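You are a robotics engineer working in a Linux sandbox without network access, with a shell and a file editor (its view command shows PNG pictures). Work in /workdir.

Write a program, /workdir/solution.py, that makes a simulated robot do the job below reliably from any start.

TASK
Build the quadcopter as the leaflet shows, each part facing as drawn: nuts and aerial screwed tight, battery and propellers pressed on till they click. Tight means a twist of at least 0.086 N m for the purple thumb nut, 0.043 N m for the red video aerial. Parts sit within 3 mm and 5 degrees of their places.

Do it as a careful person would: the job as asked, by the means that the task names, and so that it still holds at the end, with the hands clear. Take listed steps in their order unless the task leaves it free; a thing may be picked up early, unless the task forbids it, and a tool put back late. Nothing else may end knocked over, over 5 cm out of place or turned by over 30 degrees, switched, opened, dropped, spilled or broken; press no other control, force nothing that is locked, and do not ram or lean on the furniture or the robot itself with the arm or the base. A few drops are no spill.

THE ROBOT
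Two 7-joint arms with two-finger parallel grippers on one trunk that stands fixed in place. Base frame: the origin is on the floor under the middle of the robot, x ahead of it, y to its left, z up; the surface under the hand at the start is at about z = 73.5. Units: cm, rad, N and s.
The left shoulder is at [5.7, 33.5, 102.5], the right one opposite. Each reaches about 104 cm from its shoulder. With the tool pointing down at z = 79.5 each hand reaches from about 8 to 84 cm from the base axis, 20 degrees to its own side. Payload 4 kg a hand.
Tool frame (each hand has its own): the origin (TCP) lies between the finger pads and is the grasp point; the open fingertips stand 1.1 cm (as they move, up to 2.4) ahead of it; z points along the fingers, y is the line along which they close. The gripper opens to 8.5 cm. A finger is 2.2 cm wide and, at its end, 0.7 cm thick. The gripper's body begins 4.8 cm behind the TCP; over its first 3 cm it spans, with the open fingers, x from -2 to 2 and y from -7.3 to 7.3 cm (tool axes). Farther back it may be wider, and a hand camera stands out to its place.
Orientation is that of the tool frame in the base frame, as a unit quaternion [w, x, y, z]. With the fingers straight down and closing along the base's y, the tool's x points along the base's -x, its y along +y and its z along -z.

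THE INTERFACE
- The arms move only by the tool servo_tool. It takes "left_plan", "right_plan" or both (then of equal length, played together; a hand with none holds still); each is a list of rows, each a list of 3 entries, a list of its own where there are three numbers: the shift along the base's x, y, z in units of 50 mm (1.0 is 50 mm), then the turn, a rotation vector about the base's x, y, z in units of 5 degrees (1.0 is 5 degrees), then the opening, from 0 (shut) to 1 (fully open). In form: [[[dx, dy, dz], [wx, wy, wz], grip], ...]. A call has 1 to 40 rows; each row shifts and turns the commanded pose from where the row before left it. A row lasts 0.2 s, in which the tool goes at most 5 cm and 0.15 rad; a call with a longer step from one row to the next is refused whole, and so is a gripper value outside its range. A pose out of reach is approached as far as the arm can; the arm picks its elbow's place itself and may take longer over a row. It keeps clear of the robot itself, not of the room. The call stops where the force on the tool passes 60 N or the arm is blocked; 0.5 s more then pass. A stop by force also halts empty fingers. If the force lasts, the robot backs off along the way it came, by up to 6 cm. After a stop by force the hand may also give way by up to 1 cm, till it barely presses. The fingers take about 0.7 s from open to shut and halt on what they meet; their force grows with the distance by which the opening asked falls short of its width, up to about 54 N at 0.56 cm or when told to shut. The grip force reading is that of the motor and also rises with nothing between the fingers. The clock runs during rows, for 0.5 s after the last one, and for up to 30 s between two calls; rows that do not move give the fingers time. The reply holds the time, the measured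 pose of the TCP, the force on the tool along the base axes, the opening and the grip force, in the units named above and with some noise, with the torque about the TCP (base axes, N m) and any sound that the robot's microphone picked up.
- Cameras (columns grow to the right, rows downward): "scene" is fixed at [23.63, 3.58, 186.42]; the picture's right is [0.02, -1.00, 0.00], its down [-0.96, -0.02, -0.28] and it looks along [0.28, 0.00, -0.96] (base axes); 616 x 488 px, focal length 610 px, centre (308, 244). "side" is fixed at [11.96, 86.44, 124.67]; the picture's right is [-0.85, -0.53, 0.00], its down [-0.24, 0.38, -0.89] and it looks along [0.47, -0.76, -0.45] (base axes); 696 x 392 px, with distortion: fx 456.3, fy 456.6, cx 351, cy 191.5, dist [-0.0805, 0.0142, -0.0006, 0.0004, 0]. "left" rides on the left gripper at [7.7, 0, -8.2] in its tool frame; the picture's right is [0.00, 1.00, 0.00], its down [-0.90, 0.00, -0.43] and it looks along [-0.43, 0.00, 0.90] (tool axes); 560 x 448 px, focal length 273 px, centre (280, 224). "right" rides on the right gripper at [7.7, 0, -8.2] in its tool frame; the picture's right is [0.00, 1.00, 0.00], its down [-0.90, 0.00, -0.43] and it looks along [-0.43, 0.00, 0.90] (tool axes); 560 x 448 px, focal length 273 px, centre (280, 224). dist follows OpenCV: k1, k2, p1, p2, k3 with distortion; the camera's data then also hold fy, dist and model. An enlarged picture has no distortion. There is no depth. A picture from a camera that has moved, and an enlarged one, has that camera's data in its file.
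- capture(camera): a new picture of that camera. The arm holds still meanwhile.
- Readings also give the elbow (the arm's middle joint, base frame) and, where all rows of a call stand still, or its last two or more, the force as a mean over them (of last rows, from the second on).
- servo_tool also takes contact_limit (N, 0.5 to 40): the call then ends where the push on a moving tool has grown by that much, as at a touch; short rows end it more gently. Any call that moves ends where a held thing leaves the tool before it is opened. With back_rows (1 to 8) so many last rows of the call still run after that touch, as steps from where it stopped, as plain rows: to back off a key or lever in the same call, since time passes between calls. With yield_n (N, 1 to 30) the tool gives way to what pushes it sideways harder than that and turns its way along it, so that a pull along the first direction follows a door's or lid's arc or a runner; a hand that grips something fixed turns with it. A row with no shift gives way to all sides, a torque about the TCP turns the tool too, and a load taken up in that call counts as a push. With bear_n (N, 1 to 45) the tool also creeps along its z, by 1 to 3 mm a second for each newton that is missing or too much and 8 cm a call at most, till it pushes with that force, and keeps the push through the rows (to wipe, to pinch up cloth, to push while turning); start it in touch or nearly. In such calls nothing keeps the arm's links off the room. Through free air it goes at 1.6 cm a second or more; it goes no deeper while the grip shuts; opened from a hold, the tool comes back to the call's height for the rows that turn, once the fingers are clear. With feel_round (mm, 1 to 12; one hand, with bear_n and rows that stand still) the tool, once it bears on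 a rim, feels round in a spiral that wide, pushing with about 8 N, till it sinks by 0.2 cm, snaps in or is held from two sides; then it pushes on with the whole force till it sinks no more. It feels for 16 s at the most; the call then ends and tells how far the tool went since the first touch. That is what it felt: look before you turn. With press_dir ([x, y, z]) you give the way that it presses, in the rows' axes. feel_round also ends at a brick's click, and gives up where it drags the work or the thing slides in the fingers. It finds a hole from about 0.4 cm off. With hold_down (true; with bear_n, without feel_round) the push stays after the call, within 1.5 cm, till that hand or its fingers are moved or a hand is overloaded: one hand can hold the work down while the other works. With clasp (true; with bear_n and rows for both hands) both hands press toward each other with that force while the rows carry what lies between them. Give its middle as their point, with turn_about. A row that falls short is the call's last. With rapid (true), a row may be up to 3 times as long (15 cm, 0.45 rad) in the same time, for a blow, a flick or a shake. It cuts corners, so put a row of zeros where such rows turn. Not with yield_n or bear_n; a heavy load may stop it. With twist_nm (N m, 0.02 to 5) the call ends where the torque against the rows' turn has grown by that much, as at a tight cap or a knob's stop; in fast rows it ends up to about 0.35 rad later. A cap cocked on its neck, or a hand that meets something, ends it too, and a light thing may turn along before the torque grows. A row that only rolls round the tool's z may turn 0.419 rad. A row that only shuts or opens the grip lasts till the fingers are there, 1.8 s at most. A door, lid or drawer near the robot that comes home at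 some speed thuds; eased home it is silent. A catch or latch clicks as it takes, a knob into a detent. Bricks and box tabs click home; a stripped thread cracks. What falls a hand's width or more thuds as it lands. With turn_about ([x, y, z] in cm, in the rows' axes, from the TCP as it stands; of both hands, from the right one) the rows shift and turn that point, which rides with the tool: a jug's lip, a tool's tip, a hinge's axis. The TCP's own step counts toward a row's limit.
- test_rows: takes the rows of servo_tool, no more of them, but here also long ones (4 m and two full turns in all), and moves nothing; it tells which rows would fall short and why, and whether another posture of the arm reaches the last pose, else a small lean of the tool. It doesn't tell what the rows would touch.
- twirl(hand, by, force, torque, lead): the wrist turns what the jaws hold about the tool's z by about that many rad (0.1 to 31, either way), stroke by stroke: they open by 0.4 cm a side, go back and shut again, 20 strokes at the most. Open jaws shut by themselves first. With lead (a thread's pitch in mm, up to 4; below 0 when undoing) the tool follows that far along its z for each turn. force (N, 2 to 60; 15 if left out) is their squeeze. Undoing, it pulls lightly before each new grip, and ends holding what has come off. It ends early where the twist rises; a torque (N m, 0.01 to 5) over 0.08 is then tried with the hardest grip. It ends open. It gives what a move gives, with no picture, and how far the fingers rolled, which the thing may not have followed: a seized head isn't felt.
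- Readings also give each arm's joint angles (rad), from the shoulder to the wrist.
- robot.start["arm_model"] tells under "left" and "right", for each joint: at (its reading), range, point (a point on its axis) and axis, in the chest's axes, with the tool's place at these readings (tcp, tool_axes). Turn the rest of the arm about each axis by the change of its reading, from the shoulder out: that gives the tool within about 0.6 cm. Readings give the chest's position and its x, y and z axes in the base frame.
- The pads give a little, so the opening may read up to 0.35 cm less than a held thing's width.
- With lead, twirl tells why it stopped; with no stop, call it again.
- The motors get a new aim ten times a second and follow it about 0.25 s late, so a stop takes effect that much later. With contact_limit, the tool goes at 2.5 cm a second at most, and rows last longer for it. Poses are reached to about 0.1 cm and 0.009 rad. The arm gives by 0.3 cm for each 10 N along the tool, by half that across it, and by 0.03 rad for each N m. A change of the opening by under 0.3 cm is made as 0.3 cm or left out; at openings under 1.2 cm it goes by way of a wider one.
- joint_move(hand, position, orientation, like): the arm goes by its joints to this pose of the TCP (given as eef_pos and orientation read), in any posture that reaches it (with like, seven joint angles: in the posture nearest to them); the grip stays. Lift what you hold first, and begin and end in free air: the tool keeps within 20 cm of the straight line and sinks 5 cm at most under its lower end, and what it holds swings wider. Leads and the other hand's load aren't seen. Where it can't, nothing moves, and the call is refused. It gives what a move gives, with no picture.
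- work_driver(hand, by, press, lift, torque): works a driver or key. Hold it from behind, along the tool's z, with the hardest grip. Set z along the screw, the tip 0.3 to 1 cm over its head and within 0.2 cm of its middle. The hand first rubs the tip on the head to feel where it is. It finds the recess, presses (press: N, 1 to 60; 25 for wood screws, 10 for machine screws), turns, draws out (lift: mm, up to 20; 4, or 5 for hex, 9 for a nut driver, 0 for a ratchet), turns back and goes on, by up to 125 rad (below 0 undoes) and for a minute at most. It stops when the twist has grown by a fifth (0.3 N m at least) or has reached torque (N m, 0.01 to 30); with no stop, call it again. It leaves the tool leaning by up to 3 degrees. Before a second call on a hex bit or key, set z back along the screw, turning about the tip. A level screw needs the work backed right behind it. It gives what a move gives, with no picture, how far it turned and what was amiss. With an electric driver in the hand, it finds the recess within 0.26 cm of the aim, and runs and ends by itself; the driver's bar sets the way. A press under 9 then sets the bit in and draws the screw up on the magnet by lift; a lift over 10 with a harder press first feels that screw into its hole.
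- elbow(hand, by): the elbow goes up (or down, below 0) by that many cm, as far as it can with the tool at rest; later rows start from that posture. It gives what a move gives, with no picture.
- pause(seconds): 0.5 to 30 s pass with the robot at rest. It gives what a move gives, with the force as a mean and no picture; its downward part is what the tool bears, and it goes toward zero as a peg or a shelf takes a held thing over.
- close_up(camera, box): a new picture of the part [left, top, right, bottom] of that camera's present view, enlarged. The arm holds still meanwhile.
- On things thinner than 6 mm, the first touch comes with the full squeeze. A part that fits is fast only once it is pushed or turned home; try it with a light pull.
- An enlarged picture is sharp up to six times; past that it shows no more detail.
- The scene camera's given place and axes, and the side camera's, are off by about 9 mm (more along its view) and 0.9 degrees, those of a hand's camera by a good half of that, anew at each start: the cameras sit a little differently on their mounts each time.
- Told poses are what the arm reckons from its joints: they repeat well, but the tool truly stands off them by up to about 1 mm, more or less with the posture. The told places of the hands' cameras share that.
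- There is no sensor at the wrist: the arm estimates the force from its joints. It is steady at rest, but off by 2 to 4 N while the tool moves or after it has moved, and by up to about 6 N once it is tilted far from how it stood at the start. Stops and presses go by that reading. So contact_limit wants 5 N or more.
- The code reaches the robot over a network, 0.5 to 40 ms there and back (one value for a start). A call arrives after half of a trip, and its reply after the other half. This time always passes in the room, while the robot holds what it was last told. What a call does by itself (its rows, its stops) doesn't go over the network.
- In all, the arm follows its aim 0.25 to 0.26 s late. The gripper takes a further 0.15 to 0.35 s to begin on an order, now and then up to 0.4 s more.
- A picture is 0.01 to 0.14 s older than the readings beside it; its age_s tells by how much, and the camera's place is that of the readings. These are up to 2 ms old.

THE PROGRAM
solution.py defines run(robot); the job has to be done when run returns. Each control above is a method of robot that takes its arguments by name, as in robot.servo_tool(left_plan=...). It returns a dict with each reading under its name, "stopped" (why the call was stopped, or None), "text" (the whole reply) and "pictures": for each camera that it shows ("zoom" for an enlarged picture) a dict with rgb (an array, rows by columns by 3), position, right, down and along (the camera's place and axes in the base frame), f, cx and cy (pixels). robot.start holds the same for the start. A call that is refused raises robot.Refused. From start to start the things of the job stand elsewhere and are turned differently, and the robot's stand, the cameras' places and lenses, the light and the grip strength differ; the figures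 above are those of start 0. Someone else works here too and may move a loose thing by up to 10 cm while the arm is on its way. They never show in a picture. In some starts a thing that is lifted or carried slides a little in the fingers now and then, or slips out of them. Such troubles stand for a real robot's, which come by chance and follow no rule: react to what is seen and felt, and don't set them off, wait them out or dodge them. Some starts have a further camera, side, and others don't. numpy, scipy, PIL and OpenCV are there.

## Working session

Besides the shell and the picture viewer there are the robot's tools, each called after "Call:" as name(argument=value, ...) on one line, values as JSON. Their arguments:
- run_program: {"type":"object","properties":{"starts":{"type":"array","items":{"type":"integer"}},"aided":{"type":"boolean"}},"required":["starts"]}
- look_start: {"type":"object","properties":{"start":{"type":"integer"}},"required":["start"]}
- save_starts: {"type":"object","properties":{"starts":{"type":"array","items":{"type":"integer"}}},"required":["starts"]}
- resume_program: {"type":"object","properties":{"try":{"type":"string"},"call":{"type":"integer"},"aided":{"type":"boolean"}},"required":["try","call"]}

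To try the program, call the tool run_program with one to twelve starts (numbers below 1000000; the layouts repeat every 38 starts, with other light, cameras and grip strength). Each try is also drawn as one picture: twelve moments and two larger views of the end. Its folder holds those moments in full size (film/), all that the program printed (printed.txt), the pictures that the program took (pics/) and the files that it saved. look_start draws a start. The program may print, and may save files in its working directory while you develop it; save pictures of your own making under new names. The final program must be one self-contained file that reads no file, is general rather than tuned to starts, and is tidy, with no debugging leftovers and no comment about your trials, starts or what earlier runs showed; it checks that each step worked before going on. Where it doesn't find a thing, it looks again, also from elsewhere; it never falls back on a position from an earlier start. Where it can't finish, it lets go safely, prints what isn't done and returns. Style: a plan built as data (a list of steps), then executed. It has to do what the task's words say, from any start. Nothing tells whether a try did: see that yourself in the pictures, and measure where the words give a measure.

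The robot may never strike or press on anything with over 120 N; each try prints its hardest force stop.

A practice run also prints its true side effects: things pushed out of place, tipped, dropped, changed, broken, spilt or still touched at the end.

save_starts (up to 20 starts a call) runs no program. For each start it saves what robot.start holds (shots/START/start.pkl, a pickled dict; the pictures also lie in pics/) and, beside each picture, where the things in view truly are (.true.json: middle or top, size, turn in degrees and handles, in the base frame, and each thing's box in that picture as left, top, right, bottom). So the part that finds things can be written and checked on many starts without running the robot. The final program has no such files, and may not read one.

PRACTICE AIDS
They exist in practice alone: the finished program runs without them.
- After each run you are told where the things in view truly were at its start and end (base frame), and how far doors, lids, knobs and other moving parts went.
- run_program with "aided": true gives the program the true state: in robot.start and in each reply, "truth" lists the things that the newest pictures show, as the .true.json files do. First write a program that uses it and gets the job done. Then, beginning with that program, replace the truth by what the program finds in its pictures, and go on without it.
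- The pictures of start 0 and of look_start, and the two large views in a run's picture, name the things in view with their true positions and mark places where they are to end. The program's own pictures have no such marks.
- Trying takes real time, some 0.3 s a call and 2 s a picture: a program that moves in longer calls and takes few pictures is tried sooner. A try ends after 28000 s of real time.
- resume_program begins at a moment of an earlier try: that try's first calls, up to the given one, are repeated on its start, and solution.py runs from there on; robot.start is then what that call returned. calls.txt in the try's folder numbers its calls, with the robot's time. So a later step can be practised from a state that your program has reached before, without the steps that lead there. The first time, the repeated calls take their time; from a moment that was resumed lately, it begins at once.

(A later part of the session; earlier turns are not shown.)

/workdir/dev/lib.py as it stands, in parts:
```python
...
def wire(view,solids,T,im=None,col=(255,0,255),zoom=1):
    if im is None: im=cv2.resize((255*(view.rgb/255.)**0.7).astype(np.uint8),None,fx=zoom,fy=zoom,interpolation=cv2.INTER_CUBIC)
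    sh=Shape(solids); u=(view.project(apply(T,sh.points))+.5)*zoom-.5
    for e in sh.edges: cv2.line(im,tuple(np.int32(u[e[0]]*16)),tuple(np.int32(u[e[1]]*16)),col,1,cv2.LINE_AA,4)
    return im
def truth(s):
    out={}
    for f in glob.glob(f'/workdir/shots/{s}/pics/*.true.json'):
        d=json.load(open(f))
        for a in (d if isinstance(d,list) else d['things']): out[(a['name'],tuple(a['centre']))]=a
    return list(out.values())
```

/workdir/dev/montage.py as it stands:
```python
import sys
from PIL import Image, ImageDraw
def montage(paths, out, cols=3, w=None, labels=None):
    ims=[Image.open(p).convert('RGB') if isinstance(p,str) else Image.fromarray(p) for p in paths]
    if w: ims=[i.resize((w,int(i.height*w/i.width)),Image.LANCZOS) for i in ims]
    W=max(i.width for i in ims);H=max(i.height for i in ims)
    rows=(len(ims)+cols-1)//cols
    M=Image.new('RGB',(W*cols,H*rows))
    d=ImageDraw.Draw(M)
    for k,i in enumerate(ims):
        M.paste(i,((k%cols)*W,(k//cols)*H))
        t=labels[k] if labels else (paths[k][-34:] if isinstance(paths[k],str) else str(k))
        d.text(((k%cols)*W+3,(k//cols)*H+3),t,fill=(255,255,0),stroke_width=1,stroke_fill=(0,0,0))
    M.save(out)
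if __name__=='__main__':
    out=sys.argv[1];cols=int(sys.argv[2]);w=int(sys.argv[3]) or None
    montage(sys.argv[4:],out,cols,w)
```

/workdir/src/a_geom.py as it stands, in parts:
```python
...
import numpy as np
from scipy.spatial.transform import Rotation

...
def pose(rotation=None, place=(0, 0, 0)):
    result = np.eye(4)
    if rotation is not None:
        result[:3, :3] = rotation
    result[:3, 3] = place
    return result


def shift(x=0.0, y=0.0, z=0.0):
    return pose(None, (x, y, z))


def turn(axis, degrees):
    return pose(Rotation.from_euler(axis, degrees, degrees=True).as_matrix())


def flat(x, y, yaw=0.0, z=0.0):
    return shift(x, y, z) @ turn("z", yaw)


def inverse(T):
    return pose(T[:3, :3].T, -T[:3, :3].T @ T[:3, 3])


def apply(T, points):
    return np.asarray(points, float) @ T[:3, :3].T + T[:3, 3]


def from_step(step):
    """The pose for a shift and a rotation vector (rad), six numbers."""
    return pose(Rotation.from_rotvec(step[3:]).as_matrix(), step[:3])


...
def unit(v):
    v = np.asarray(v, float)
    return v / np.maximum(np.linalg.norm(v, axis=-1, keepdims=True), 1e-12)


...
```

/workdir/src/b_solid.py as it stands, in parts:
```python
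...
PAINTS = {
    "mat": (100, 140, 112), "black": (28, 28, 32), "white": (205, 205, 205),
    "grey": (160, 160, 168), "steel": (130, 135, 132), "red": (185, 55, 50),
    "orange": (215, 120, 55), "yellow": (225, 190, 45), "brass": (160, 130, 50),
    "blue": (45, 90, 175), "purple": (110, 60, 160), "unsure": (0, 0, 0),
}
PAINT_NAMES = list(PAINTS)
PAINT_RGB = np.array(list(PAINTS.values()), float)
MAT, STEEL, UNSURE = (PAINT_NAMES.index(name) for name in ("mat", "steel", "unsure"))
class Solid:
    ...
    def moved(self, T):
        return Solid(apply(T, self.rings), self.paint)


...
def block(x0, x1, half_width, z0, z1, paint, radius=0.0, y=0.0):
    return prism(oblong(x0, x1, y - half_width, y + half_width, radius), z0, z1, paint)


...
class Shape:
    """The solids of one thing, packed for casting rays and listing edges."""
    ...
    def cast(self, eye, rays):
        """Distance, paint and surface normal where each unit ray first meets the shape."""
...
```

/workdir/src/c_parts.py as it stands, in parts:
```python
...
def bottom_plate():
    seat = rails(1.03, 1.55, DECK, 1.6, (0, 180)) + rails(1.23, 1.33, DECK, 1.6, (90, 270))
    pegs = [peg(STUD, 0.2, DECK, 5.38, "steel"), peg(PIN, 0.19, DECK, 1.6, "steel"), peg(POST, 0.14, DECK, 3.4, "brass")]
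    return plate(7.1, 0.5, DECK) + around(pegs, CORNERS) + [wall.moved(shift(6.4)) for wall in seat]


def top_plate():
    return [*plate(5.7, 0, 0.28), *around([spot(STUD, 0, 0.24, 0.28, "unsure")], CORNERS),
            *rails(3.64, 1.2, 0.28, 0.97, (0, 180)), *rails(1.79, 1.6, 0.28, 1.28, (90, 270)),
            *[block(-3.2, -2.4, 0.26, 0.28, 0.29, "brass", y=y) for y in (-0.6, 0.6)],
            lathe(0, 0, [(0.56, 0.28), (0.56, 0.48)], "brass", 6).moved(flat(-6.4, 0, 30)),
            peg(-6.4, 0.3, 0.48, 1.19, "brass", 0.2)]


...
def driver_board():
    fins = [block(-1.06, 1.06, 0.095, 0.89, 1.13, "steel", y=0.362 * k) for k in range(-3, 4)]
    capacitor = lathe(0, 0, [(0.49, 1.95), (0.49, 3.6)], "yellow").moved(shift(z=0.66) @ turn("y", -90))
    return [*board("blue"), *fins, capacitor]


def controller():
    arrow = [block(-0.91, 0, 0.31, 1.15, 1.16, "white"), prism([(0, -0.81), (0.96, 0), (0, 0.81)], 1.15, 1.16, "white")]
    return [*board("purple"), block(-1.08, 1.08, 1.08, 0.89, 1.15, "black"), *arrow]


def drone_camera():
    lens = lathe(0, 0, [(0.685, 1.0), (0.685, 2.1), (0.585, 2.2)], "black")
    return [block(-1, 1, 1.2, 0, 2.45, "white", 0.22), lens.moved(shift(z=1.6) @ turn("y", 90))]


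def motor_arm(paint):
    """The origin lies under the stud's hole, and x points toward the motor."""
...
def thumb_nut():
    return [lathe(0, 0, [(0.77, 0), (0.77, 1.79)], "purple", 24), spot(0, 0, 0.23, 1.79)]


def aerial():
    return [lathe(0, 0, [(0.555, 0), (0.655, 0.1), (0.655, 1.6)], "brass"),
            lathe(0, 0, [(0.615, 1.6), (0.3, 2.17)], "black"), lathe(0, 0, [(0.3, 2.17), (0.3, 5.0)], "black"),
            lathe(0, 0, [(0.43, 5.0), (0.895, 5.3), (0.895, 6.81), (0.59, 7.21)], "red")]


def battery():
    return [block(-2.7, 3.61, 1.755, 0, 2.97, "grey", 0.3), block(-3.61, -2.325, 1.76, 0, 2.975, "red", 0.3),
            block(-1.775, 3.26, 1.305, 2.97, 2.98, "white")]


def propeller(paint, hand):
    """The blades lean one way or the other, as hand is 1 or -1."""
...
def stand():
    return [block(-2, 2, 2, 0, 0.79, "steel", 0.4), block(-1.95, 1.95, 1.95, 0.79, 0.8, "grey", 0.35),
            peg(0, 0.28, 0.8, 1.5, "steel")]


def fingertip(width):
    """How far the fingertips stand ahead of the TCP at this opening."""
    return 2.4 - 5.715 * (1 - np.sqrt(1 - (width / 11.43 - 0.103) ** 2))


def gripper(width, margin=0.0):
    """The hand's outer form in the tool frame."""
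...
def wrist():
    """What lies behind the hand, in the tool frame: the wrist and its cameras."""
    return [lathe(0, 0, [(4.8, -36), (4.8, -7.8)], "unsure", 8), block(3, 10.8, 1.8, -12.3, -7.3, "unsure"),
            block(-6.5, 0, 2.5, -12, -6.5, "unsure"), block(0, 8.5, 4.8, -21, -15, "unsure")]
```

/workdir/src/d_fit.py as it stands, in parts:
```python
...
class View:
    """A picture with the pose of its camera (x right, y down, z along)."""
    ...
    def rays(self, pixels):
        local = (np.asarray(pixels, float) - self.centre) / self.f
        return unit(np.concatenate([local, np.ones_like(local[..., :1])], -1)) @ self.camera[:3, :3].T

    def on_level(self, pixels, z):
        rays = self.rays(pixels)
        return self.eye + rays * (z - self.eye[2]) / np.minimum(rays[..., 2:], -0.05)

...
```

View /workdir/dev/m.png

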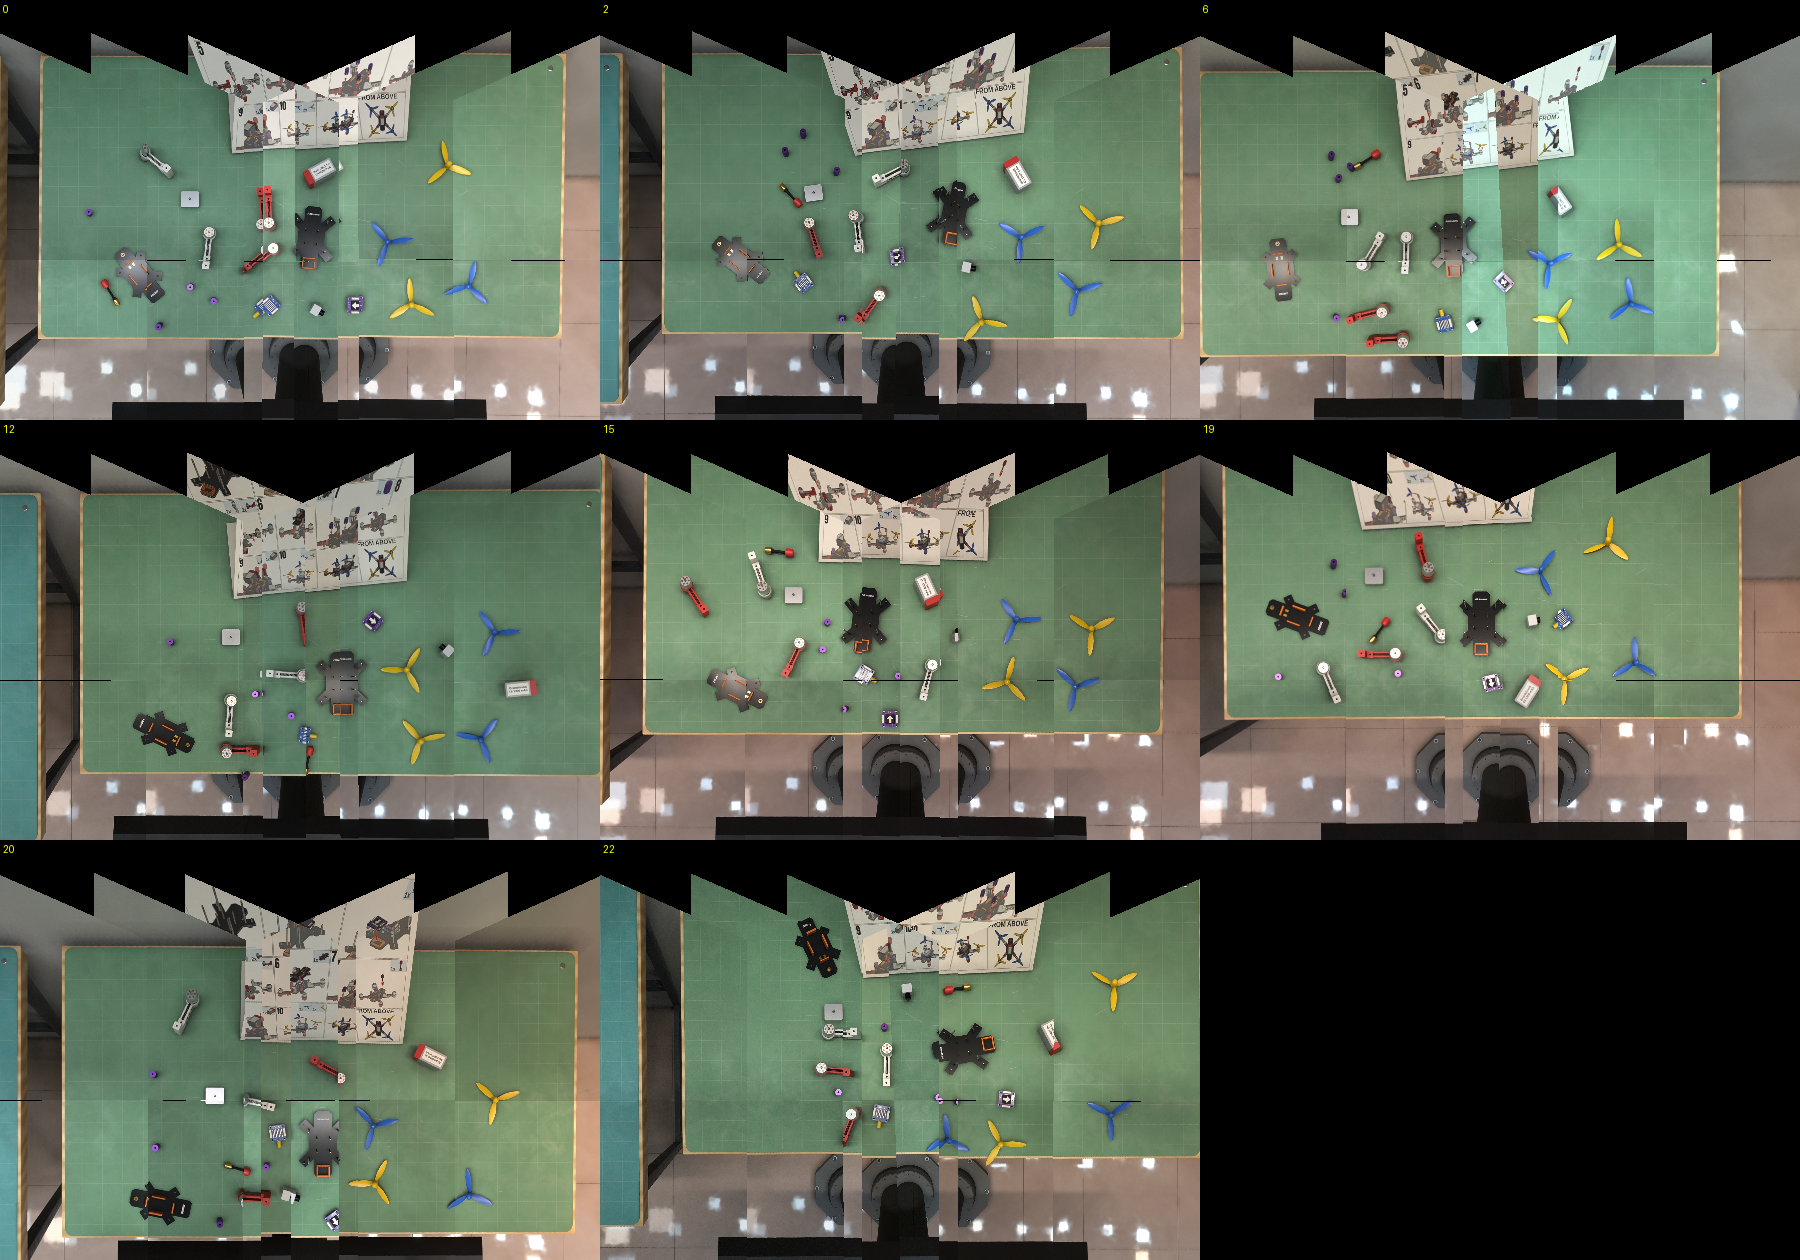

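```bash
cd /workdir && python - <<'E'
exec(open('dev/lib.py').read())
k=560/640
for s,A,B,C in ((15,(263,221),(610,105),(310,414)),(6,(244,200),(622,0),(310,406)),(0,(308,211),(640,79),(362,410)),(12,(332,175),(640,25),(399,405))):
    v=View(pickle.load(open(f'runs/011_start{s}/views.pkl','rb'))[-1]['pic'])
    a,b=v.on_level(np.array([A,B])*k,73.6); u=unit(b-a); r=v.rays(np.array(C)*k)
    t=((a-v.eye)@u)/(r@u); c=v.eye+t*r
    print(s,a.round(1),b.round(1),np.linalg.norm(b-a).round(1),c.round(1),np.linalg.norm(c-a).round(1),np.degrees(np.arcsin((c-a)[2]/np.linalg.norm(c-a))).round(1))
vs=pickle.load(open('runs/009_start0/views.pkl','rb')); print(len(vs), vs[0].keys() if isinstance(vs[0],dict) else type(vs[0])); print([a.get('tag') for a in vs])
E
```

```text
15 [ 85.2 -21.6  73.6] [86.5 21.7 73.6] 43.3 [100.2 -22.  100.6] 30.9 60.9
6 [ 79.8 -18.2  73.6] [75.4 24.1 73.6] 42.5 [ 95.1 -16.5 100. ] 30.6 59.8
0 [ 86.1 -26.6  73.6] [84.6 11.5 73.6] 38.1 [101.  -26.  100.2] 30.5 60.7
12 [ 81.7 -26.3  73.6] [78.6  4.5 73.6] 31.0 [ 97.  -24.8 100.7] 31.1 60.4
28 dict_keys(['position', 'right', 'down', 'along', 'f', 'cx', 'cy', 'age_s', 'rgb', 'tag', 'hand', 'last'])
['a', 's', 's', 's', 's', 's', 's', 's', 's', 's', 's', 's', 's', 's', 's', 's', 's', 'side', 'f1', 'f0.75', 'f0.5', 'f0.3', 'f0.2', 'f0', 'o0', 'o0.2', 'o0.5', 'o1']
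```

View /workdir/start0/pics/000_side.png

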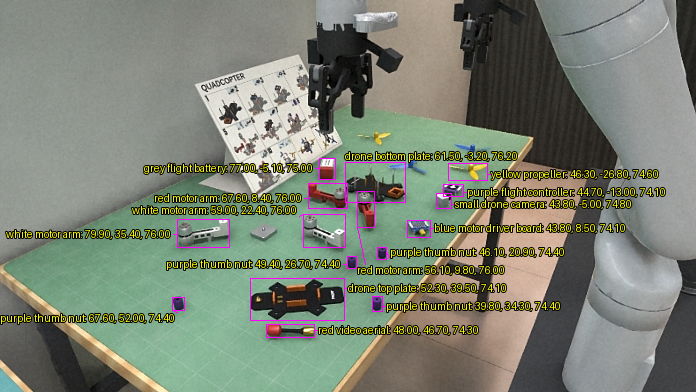

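```bash
cd /workdir && python - <<'E'
exec(open('dev/lib.py').read())
vs=pickle.load(open('runs/009_start0/views.pkl','rb'))
ims=[];lab=[]
cor={'left':from_step(np.array([-.436,-.359,-.406,.003,-.006,-.008])),'right':from_step(np.array([.68,-.553,-.314,-.003,.003,-.012]))}
for a in vs[17:]:
    if a['tag'] not in ('side','f1','f0.5','f0.2','o0.2','o1'): continue
    v=View(a,cor[a['hand']]); im=None
    for h in ('left','right'):
        r=a['last']; T=pose(Rotation.from_quat(np.roll(r[h+'_orientation'],-1)).as_matrix(),r[h+'_eef_pos'])
        sol=gripper(r[h+'_grip_width'])+(wrist() if h!=a['hand'] else [])
        if h==a['hand']: sol=[s for i,s in enumerate(sol) if i in (0,1,3,4)]
        im=wire(v,sol,T,im)
    ims.append(im); lab.append(a['tag']+a['hand'])
montage(ims,'dev/m.png',3,640,lab)
E
```

```text
(no output)
```

View /workdir/dev/m.png

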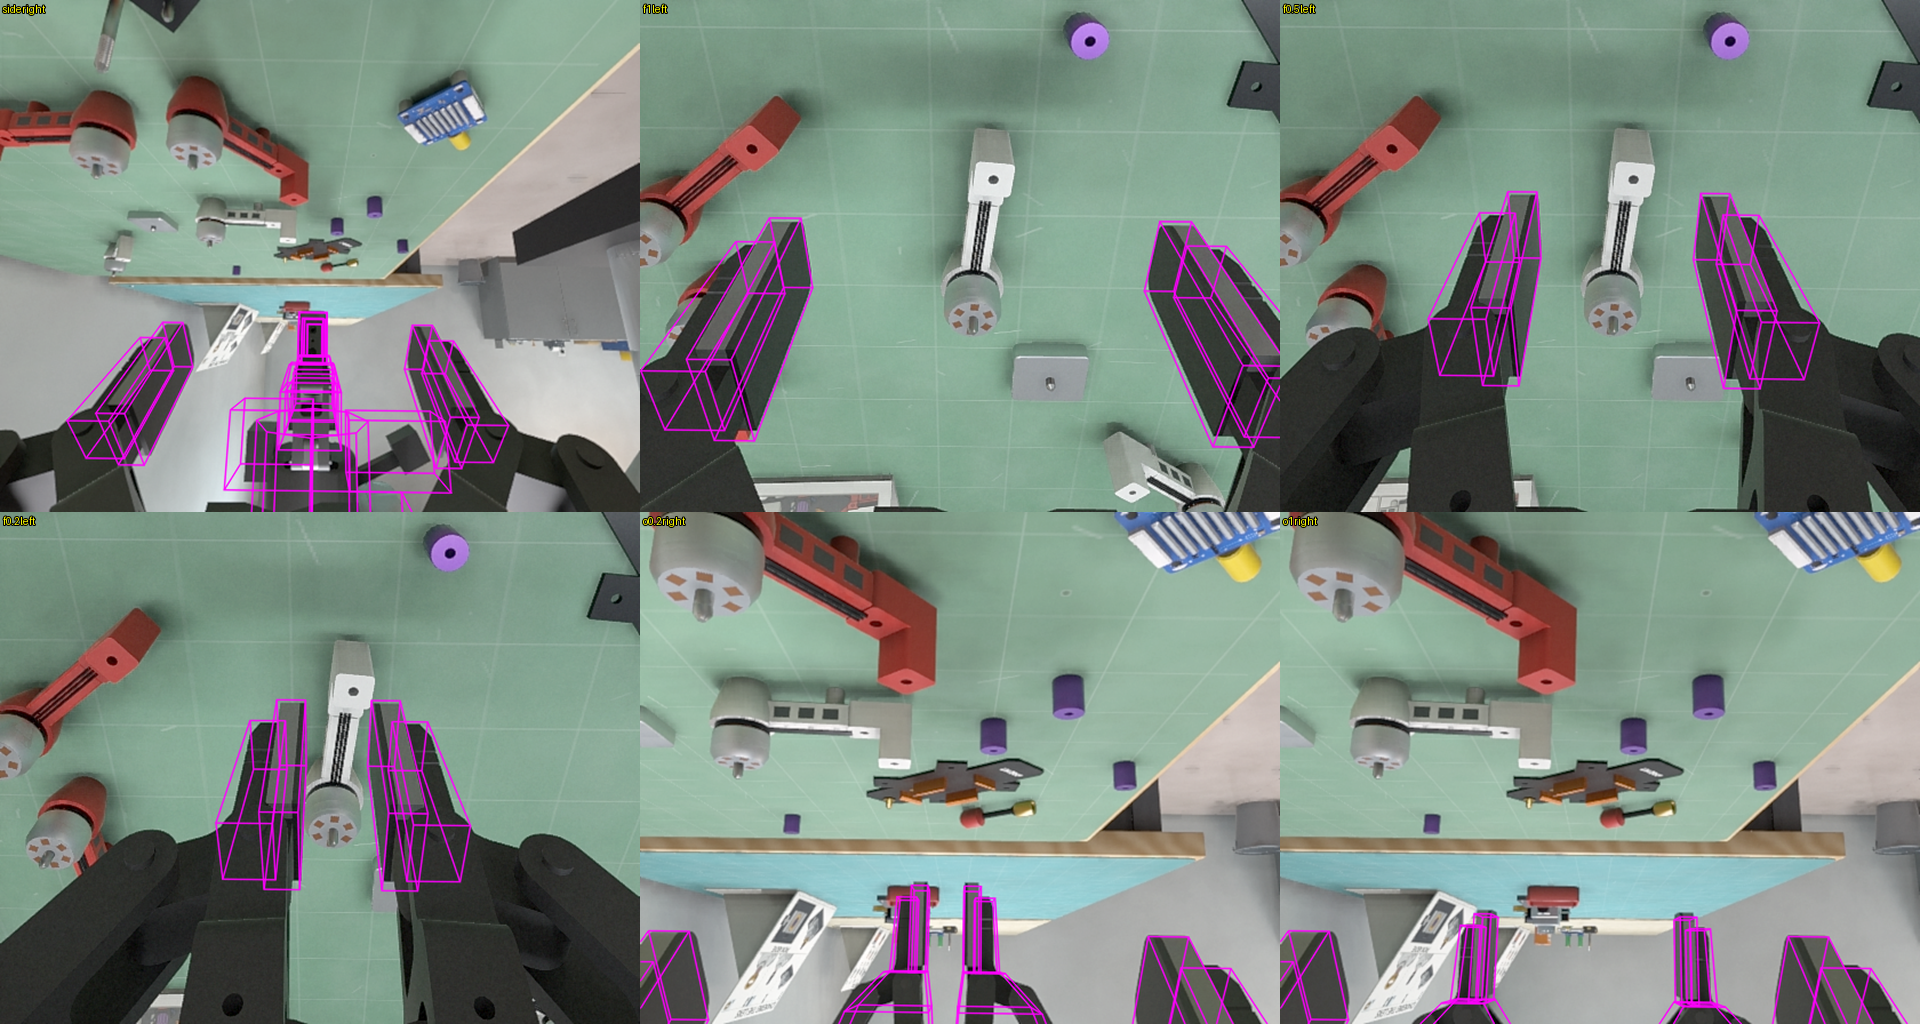

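```bash
cd /workdir && git init -q 2>/dev/null; git mv -k src/e_hand.py src/f_hand.py 2>/dev/null || true; [ -f src/e_hand.py ] && mv src/e_hand.py src/f_hand.py
cat > src/e_find.py <<'E'
# ----------------------------------------------------------------------------
# Finding: pictures are laid onto a map of the table, where patterns are sought.
# ----------------------------------------------------------------------------

TABLE = 73.5
CELL = 0.3
LEVELS = np.arange(0, 5.1, 0.5)
TONES = ["mat", "black", "white", "red", "orange", "yellow", "blue", "purple"]
TONE_OF_PAINT = np.array([TONES.index(name) if name in TONES else
                          {"grey": 2, "steel": 2, "brass": 5, "unsure": -1}[name] for name in PAINT_NAMES])
HUE_ENDS = [(13, "red"), (33, "orange"), (75, "yellow"), (190, "mat"), (243, "blue"), (325, "purple"), (361, "red")]


def tones_of(view):
    """Each pixel's tone, with the mat serving as the white balance."""
    rgb = cv2.GaussianBlur(np.float32(view.rgb), (0, 0), 0.8)
    red, green, blue = rgb.transpose(2, 0, 1)
    mat = (green > 1.15 * red) & (green > 1.05 * blue) & (green > 50)
    if mat.mean() > 0.02:
        rgb *= np.float32(PAINT_RGB[MAT] / np.median(rgb[mat], 0))
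    hue, saturation, value = cv2.cvtColor(rgb, cv2.COLOR_RGB2HSV).transpose(2, 0, 1)
    ends, names = zip(*HUE_ENDS)
    tones = np.array([TONES.index(name) for name in names], np.uint8)[np.searchsorted(ends, hue)]
    plain = saturation * value < np.where(tones == 0, 0.13 * value + 2, 0.17 * value + 13)
    tones[plain] = np.where(value[plain] < 80, TONES.index("black"), TONES.index("white"))
    return tones


class Chart:
    """For each level over the table, cell and tone: the share of the views that show that tone."""

    def __init__(self, views, low=(18, -75), high=(112, 75)):
        self.low = np.array(low, float)
        self.size = np.ceil((np.array(high) - self.low) / CELL).astype(int)
        grid = np.stack(np.meshgrid(*map(np.arange, self.size), indexing="ij"), -1)
        self.places = self.low + CELL * grid
        votes = np.zeros((len(LEVELS), *self.size, len(TONES)), np.float32)
        for view in views:
            rays = view.rays(np.stack(np.meshgrid(*map(np.arange, view.size)), -1))
            clear_of_glare = np.clip((1 + rays[..., 2]) / 0.06, 0.15, 1) * (rays[..., 2] < -0.4)
            marks = np.eye(len(TONES), dtype=np.float32)[tones_of(view)] * np.float32(clear_of_glare[..., None])
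            marks = cv2.GaussianBlur(marks, (0, 0), 0.3 * CELL * view.f / (view.eye[2] - TABLE))
            lens = np.array([[view.f, 0, view.centre[0]], [0, view.f, view.centre[1]], [0, 0, 1]])
            for k, level in enumerate(LEVELS):
                ground = np.column_stack([(0, CELL, 0), (CELL, 0, 0), np.r_[self.low, TABLE + level] - view.eye])
                votes[k] += cv2.warpPerspective(marks, lens @ view.camera[:3, :3].T @ ground, tuple(self.size[::-1]),
                                                flags=cv2.INTER_NEAREST | cv2.WARP_INVERSE_MAP)
        total = votes.sum(-1, keepdims=True)
        self.seen = total[0, ..., 0] > 0.05
        self.shares = votes / np.maximum(total, 0.05)

    def cells(self, places):
        cells = np.rint((np.asarray(places)[..., :2] - self.low) / CELL).astype(int)
        return tuple(np.clip(cells[..., k], 0, self.size[k] - 1) for k in (0, 1))

    def tabletop(self):
        """The outline of the largest stretch of mat."""
        mat = cv2.morphologyEx(np.uint8(self.shares[0, ..., 0] > 0.5), cv2.MORPH_OPEN, np.ones((5, 5)))
        outline = max(cv2.findContours(mat, cv2.RETR_EXTERNAL, cv2.CHAIN_APPROX_SIMPLE)[0], key=cv2.contourArea)
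        return np.float32(self.low + CELL * cv2.boxPoints(cv2.minAreaRect(outline))[:, ::-1])

    def within(self, outline):
        corners = np.int32(np.rint((outline - self.low) / CELL)[:, ::-1])
        return cv2.fillConvexPoly(np.zeros(self.size, np.uint8), corners, 1) > 0

    def matches(self, pattern, table, count):
        """The best places for a pattern, as (score, pose), the best first."""
        on_table = self.within(table)
        shares = self.shares.copy()
        shares[:, ~on_table, :, ][..., 0] = 0.6
        shares[:, ~(on_table & self.seen), 0] = 0.7
        near_table = cv2.dilate(np.uint8(on_table), np.ones((21, 21))) > 0
        seeds = np.argwhere(near_table & (shares[pattern.levels[0], ..., pattern.tones[0]] > 0.4))
        if not len(seeds):
            return []
        flat_shares = shares.ravel()
        strides = np.array(shares.strides) // shares.itemsize
        best, best_yaw = np.zeros(len(seeds)), np.zeros(len(seeds))
        for yaw in pattern.yaws:
            offsets = np.rint(apply(turn("z", yaw), pattern.points - pattern.points[0])[:, :2] / CELL).astype(int)
            index = (seeds @ strides[1:3])[:, None] + offsets @ strides[1:3] + pattern.tones
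            found = flat_shares.take(index + pattern.levels * strides[0], mode="clip")
            around_it = pattern.tones == 0
            found[:, around_it] = np.maximum(found[:, around_it], flat_shares.take(index[:, around_it], mode="clip"))
            score = np.exp(np.log(found @ pattern.groups + 0.01) @ pattern.weights)
            best_yaw = np.where(score > best, yaw, best_yaw)
            best = np.maximum(best, score)
        results = []
        while len(results) < count and best.max() > 0.3:
            k = best.argmax()
            T = flat(*self.places[tuple(seeds[k])], best_yaw[k], TABLE) @ shift(*-pattern.points[0, :2])
            results.append((best[k], T @ pattern.rest))
            best = best * (np.linalg.norm(seeds - seeds[k], axis=1) * CELL > 1.5)
        return results


class Pattern:
    """How a shape at rest looks from above: points with their tones, and mat around them."""

    def __init__(self, shape, rest, period=360):
        self.rest = rest
        corners = apply(rest, shape.points)
        step = 0.1 if shape.radius < 10 else 0.3
        axes = [np.arange(low - 1.2, high + 1.2, step) for low, high in zip(corners.min(0)[:2], corners.max(0)[:2])]
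        grid = np.stack(np.meshgrid(*axes, [0.0], indexing="ij"), -1)[:, :, 0]
        eye = np.array([0, 0, 500.0])
        reach, paint, _ = shape.cast(apply(inverse(rest), eye), unit(grid - eye).reshape(-1, 3) @ rest[:3, :3])
        solid = np.isfinite(reach).reshape(grid.shape[:2])
        heights = np.where(solid, eye[2] - reach.reshape(solid.shape), 0)
        tones = TONE_OF_PAINT[paint].reshape(solid.shape)
        gap, nearest = ndimage.distance_transform_edt(~solid, step, return_indices=True)
        heights = heights[tuple(nearest)]
        tones[(heights > LEVELS[-1]) | (~solid & (abs(gap - 0.6) > 0.15))] = -1
        chosen, sizes = [], []
        for tone in range(len(TONES)):
            depth = ndimage.distance_transform_edt(tones == tone, step)
            cells = np.argwhere(depth >= min(0.3, max(step, 0.7 * depth.max())))
            area = (tones == tone).sum() * step ** 2
            if area > 0.7:
                picks = cells[np.linspace(0, len(cells) - 1, int(np.clip(2 * area, 12, 45))).astype(int)]
                chosen.append(np.vstack([np.unravel_index(depth.argmax(), depth.shape), picks]))
                sizes.append(area ** 0.3)
        order = np.argsort([-size * (tones[tuple(c[0])] > 2 and 3 or tones[tuple(c[0])] > 0) for size, c in zip(sizes, chosen)])
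        cells = tuple(np.vstack([chosen[k] for k in order]).T)
        self.points, self.tones = grid[cells], tones[cells]
        self.levels = np.rint(heights[cells] / LEVELS[1]).astype(int)
        member = self.tones[:, None] == [tones[tuple(chosen[k][0])] for k in order]
        self.groups = np.float32(member / member.sum(0))
        self.weights = np.array(sizes)[order] / sum(sizes)
        extent = np.linalg.norm(self.points - self.points[0], axis=1).max()
        self.yaws = np.linspace(0, period, int(np.ceil(np.radians(period) * max(extent, 3) / 0.8)), endpoint=False)


E
sed -i 's/^from scipy.spatial.transform import Rotation/from scipy import ndimage\nfrom scipy.spatial.transform import Rotation/' src/a_geom.py
python - <<'E'
exec(open('dev/lib.py').read())
cols=np.array([PAINTS[t] for t in TONES],np.uint8)
ims=[]
for s,ks in ((6,(0,6,7,8)),(12,(0,1,6,7)),(20,(0,1,2,7))):
    vs=[View(a['pic']) for a in pickle.load(open(f'runs/011_start{s}/views.pkl','rb'))[:12]]
    ims+=[cols[tones_of(vs[k])] for k in ks]
montage(ims,'dev/m.png',4,480)
t=time.time(); c=Chart(vs); print(time.time()-t, c.tabletop())
E
```

```text
0.637406587600708 [[ 21.3      -68.7     ]
 [ 21.3       58.800003]
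 [ 93.3       58.800003]
 [ 93.3      -68.7     ]]
```

View /workdir/dev/m.png

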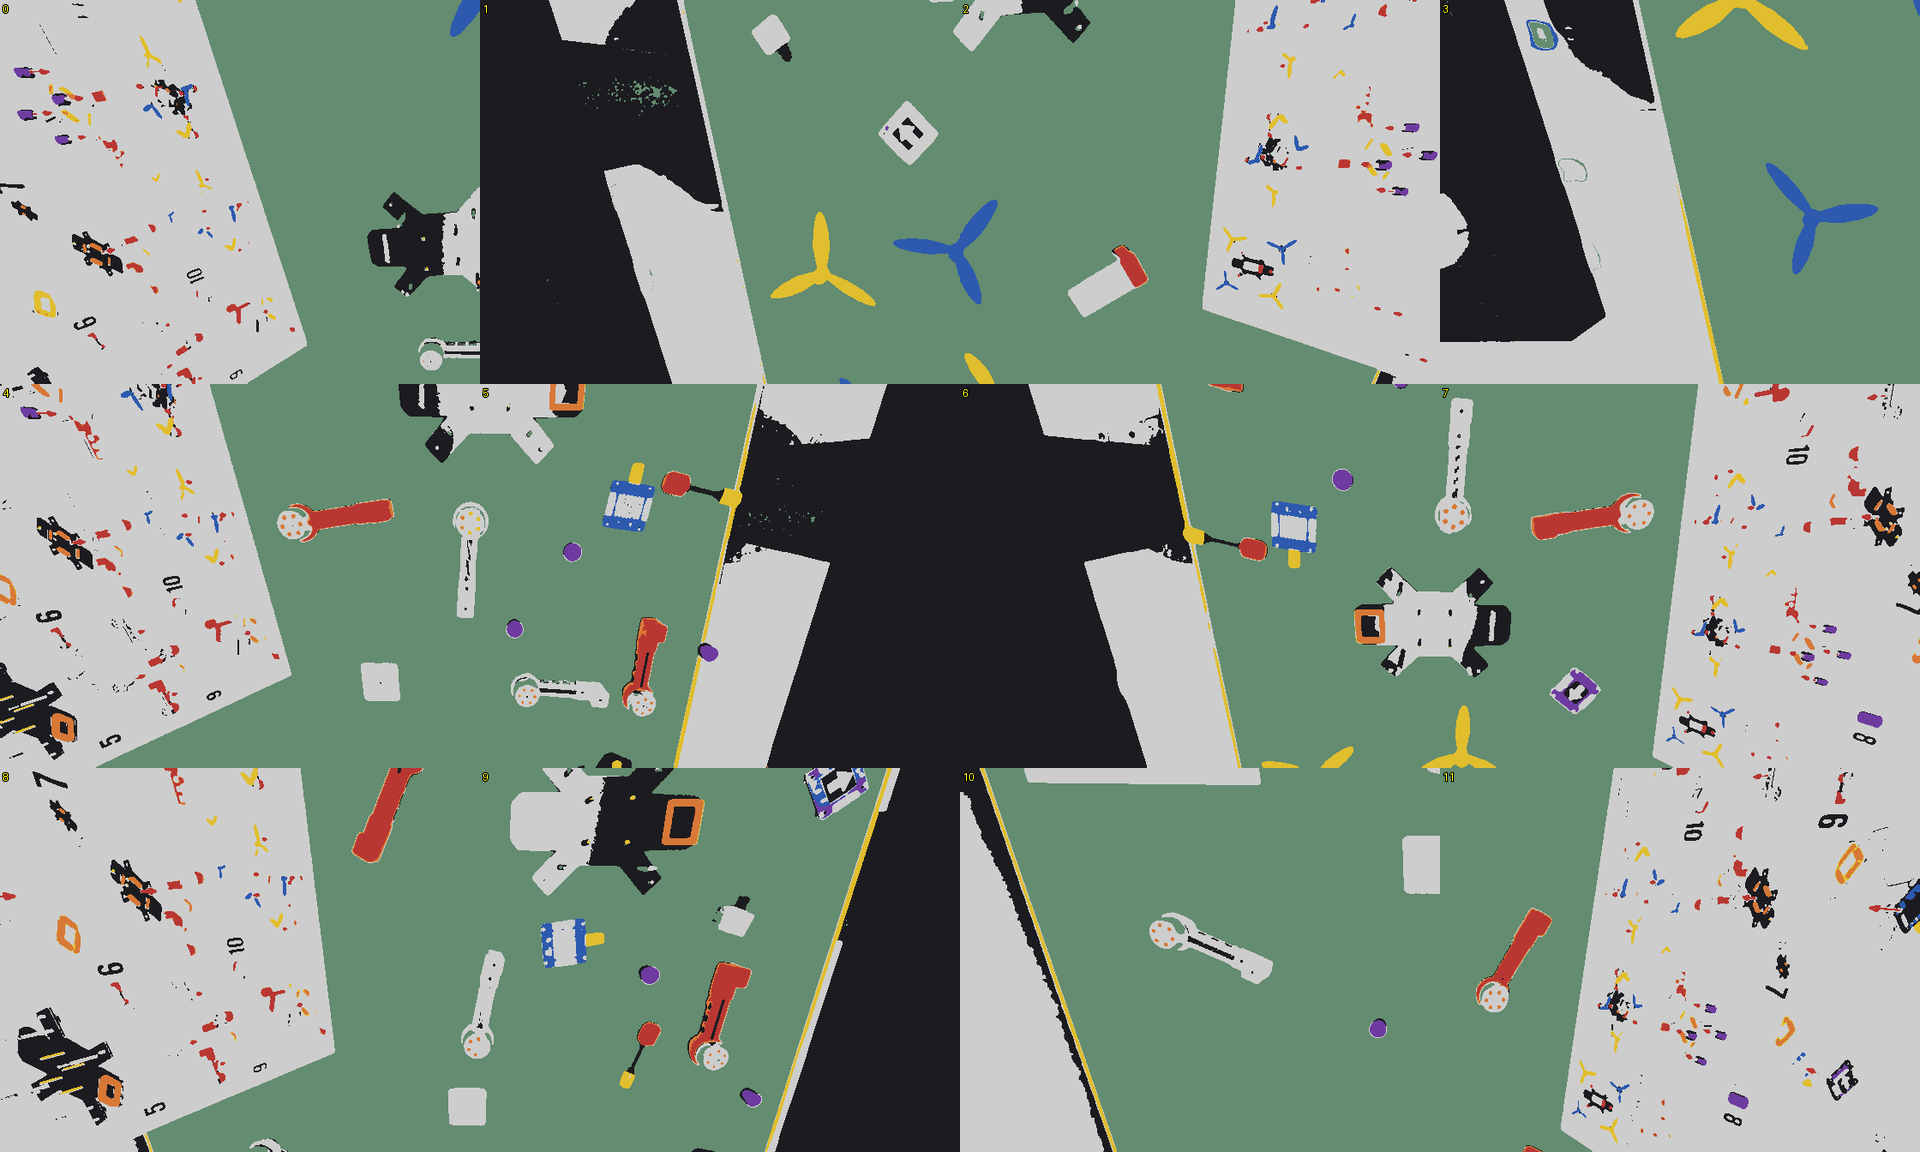

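```bash
cd /workdir && python - <<'E'
import re
p='src/c_parts.py'; s=open(p).read()
s=s.replace('''def fingertip(width):''','''def leaflet():
    """The origin lies at the middle of its foot, and it leans toward x."""
    return [block(0, 30.7, 21.5, -0.3, 0, "white").moved(shift(z=0.15) @ turn("y", -60))]


def fingertip(width):''')
open(p,'w').write(s)
p='src/e_find.py'; s=open(p).read()
s=s.replace("/ 0.06, 0.15, 1)","/ 0.09, 0.1, 1)")
s=s.replace('''        shares[:, ~on_table, :, ][..., 0] = 0.6
''','''        for tone, likeness in (("black", 0.5), ("blue", 0.2), ("purple", 0.2)):
            shares[..., TONES.index(tone)] += likeness * shares[..., TONES.index("white")]
''')
s=s.replace("(shares[pattern.levels[0], ..., pattern.tones[0]] > 0.4)","(self.shares[pattern.levels[0], ..., pattern.tones[0]] > 0.3)")
open(p,'w').write(s)
E
cat > dev/t2.py <<'E'
exec(open('dev/lib.py').read())
I=np.eye(4)
lying=shift(z=0.65)@turn('y',87.4)
K={'plate':(bottom_plate(),I,360,1),'top':(top_plate(),I,360,1),'esc':(driver_board(),I,360,1),'fc':(controller(),I,360,1),'cam':(drone_camera(),I,360,1),
'red':(motor_arm('red'),I,360,2),'white':(motor_arm('white'),I,360,2),'nut':(thumb_nut(),I,1,4),'aerial':(aerial(),lying,360,1),'bat':(battery(),I,360,1),
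'yel':(propeller('yellow',1),I,120,2),'blu':(propeller('blue',-1),I,120,2),'stand':(stand(),I,90,1),'leaf':(leaflet(),I,360,1)}
t=time.time(); S={k:Shape(v[0]) for k,v in K.items()}; P={k:Pattern(S[k],v[1],v[2]) for k,v in K.items()}; print(time.time()-t)
print({k:([TONES[t] for t in dict.fromkeys(p.tones)],len(p.tones),len(p.yaws)) for k,p in P.items()})
for s in map(int,sys.argv[1:]):
    vs=[View(a['pic']) for a in pickle.load(open(f'runs/011_start{s}/views.pkl','rb'))[:12]]
    c=Chart(vs); tb=c.tabletop(); line=''
    for k,v in K.items():
        t=time.time(); m=c.matches(P[k],tb,v[3]+1)
        line+=f" {k}:"+','.join(f'{a:.2f}' for a,_ in m)+(f'[{time.time()-t:.1f}s]' if time.time()-t>.5 else '')
    print(s,line)
E
python dev/t2.py 0 2 6 12 15 19 20 22
```

```text
0.10655736923217773
{'plate': (['orange', 'black', 'mat'], 96, 109), 'top': (['orange', 'black', 'yellow', 'mat'], 103, 100), 'esc': (['blue', 'yellow', 'white', 'mat'], 60, 40), 'fc': (['purple', 'black', 'white', 'mat'], 57, 40), 'cam': (['white', 'black', 'mat'], 39, 24), 'red': (['red', 'orange', 'white', 'black', 'mat'], 78, 72), 'white': (['orange', 'white', 'black', 'mat'], 75, 76), 'nut': (['purple', 'mat'], 26, 1), 'aerial': (['red', 'yellow', 'black', 'mat'], 52, 52), 'bat': (['red', 'white', 'mat'], 72, 61), 'yel': (['yellow', 'mat'], 66, 24), 'blu': (['blue', 'mat'], 66, 24), 'stand': (['white', 'mat'], 46, 7), 'leaf': (['white', 'mat'], 77, 335)}
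0  plate:0.78,0.60 top:0.74,0.43 esc:0.82,0.47 fc:0.93,0.93 cam:0.94,0.93 red:0.53,0.51,0.48 white:0.81,0.70,0.58 nut:1.00,1.00,1.00,1.00,0.85 aerial:0.84,0.42 bat:0.88,0.72 yel:1.00,0.98,0.79 blu:0.99,0.98,0.80 stand:0.99,0.92 leaf:0.97,0.96[5.9s]
2  plate:0.96,0.75 top:0.63,0.40 esc:0.89,0.48 fc:0.83,0.79 cam:0.94,0.94 red:0.68,0.46,0.44 white:0.77,0.61,0.60 nut:1.00,0.97,0.88,0.87,0.58 aerial:0.83,0.42 bat:1.01,0.89 yel:0.94,0.94,0.75 blu:1.00,0.94,0.74 stand:0.99,0.94 leaf:0.97,0.97[5.9s]
6  plate:0.83,0.62 top:0.64,0.42 esc:0.97,0.53 fc:0.60,0.47 cam:0.96,0.96 red:0.63,0.49,0.47 white:0.59,0.58,0.55 nut:1.00,0.98,0.97,0.96,0.48 aerial:0.85,0.40 bat:1.00,0.78 yel:1.01,1.00,0.80 blu:1.00,0.99,0.77 stand:1.00,0.92 leaf:0.97,0.96[7.1s]
12  plate:0.75,0.67 top:0.94,0.58 esc:0.70,0.60 fc:0.96,0.94 cam:0.96,0.95 red:0.72,0.47,0.46 white:0.73,0.69,0.60 nut:1.00,1.00,0.85,0.83,0.80 aerial:0.61,0.47 bat:1.01,0.79 yel:1.01,1.00,0.76 blu:1.00,1.00,0.77 stand:1.00,0.92 leaf:0.97,0.97[6.7s]
15  plate:0.93,0.70 top:0.71,0.42 esc:0.65,0.32 fc:0.96,0.95 cam:0.95,0.93 red:0.57,0.42,0.42 white:0.73,0.59,0.59 nut:0.99,0.99,0.98,0.96,0.80 aerial:0.94,0.48 bat:0.92,0.76 yel:1.00,0.98,0.78 blu:0.99,0.98,0.74 stand:1.00,0.92 leaf:0.95,0.94[5.3s]
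19  plate:0.92,0.69 top:0.95,0.62 esc:0.92,0.51 fc:0.69,0.61 cam:0.94,0.92 red:0.52,0.49,0.42 white:0.59,0.58,0.58 nut:1.01,1.01,1.00,0.99,0.60 aerial:0.88,0.49 bat:0.99,0.75 yel:1.01,0.98,0.83 blu:1.01,1.00,0.90 stand:1.00,0.93 leaf:0.94,0.94[3.7s]
20  plate:0.72,0.70 top:0.92,0.56 esc:0.79,0.56 fc:0.47,0.47 cam:0.94,0.93 red:0.67,0.54,0.46 white:0.77,0.68,0.65 nut:1.01,1.00,0.97,0.81,0.56 aerial:0.91,0.44 bat:1.00,0.80 yel:0.99,0.99,0.76 blu:0.99,0.99,0.76 stand:1.00,0.95 leaf:0.95,0.95[7.6s]
22  plate:0.93,0.71 top:0.90,0.55 esc:0.77,0.47 fc:0.66,0.62 cam:0.94,0.89 red:0.50,0.50,0.41 white:0.79,0.72,0.57 nut:1.00,0.99,0.96,0.95,0.61 aerial:0.96,0.54 bat:1.01,0.84 yel:0.98,0.97,0.76 blu:1.00,0.93,0.76 stand:0.99,0.91 leaf:0.95,0.94[4.2s]
```

```bash
cd /workdir && python - <<'E'
exec(open('dev/lib.py').read())
st=pickle.load(open('shots/0/start.pkl','rb'))
m=st['arm_model']['left']
for k in m: print(k,np.round(m[k],2).tolist())
far=[];near=[]
for s in range(28):
    for a in truth(s):
        c=np.array(a['centre'][:2]); d=[np.linalg.norm(c-(5.7,y)) for y in (33.5,-33.5)]
        if min(d)>72: far.append((round(min(d)),s,a['name'][-8:]))
        if min(d)<33 or c[0]<30: near.append((round(min(d)),round(max(d)),s,a['name'][-5:],c.round().astype(int).tolist()))
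print(sorted(far)); print(sorted(near))
E
```

```text
at [-0.5, 0.55, -1.03, 1.46, 0.48, 1.39, 2.59]
range [[-3.05, 3.05], [-2.2, 2.2], [-3.05, 3.05], [0.03, 2.53], [-3.05, 3.05], [-2.04, 2.04], [-3.05, 3.05]]
point [[6.0, 33.0, -12.84], [5.74, 33.47, 0.0], [15.16, 39.31, 17.89], [24.63, 44.07, 36.08], [41.83, 32.77, 32.68], [50.68, 27.27, 30.8], [50.7, 27.24, 14.06]]
axis [[0.0, 0.0, -1.0], [-0.48, 0.88, 0.0], [0.46, 0.25, 0.85], [0.4, 0.8, -0.45], [0.84, -0.52, -0.18], [0.53, 0.85, -0.0], [0.0, -0.0, -1.0]]Traceback (most recent call last):
  File "<stdin>", line 4, in <module>
    return _wrapfunc(a, 'round', decimals=decimals, out=out)
    return _wrapit(obj, method, *args, **kwds)
    result = getattr(arr, method)(*args, **kwds)
numpy._core._exceptions._UFuncOutputCastingError: Cannot cast ufunc 'multiply' output from dtype('float64') to dtype('bool') with casting rule 'same_kind'
```

```bash
cd /workdir && python - <<'E'
exec(open('dev/lib.py').read())
far=[];near=[]
for s in range(28):
    for a in truth(s):
        c=np.array(a['centre'][:2]); d=[np.linalg.norm(c-(5.7,y)) for y in (33.5,-33.5)]
        if min(d)>72: far.append((round(min(d)),s,a['name'][-6:]))
        if min(d)<31 or c[0]<28: near.append((round(min(d)),round(max(d)),s,a['name'][-5:],c.round().astype(int).tolist()))
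print(*sorted(far)); print(*sorted(near))
print(np.sqrt(42.1**2+31.4**2+2*42.1*31.4*np.cos(2.53)))
E
```

```text
(72, 21, 'mb nut') (72, 24, 'attery') (73, 1, 'attery') (73, 6, 'mb nut') (73, 17, 'attery') (73, 22, 'mb nut') (73, 27, 'or arm') (74, 0, 'or arm') (74, 1, 'roller') (74, 2, 'mb nut') (74, 6, 'aerial') (74, 15, 'or arm') (74, 16, 'or arm') (75, 9, 'or arm') (75, 10, 'mb nut') (75, 26, 'or arm') (76, 2, 'mb nut') (76, 6, 'mb nut') (76, 15, 'attery') (76, 25, 'aerial') (76, 25, 'mb nut') (77, 0, 'attery') (77, 2, 'or arm') (77, 17, 'or arm') (78, 3, 'mb nut') (78, 7, 'or arm') (78, 18, 'aerial') (79, 1, 'aerial') (79, 17, 'mb nut') (79, 19, 'mb nut') (79, 22, 'aerial') (80, 19, 'or arm') (81, 2, 'mb nut') (81, 15, 'aerial') (81, 22, 'camera') (88, 22, ' plate')
(24, 58, 20, 'b nut', [26, 21]) (24, 73, 20, 'plate', [30, 35]) (27, 79, 4, 'r arm', [32, 41]) (28, 57, 27, 'b nut', [30, 18]) (29, 66, 27, 'r arm', [34, 27]) (30, 60, 20, 'eller', [33, -20]) (30, 77, 10, 'erial', [36, 38]) (30, 85, 27, 'b nut', [33, 47]) (33, 46, 20, 'oller', [26, -8])
24.3666568831778
```

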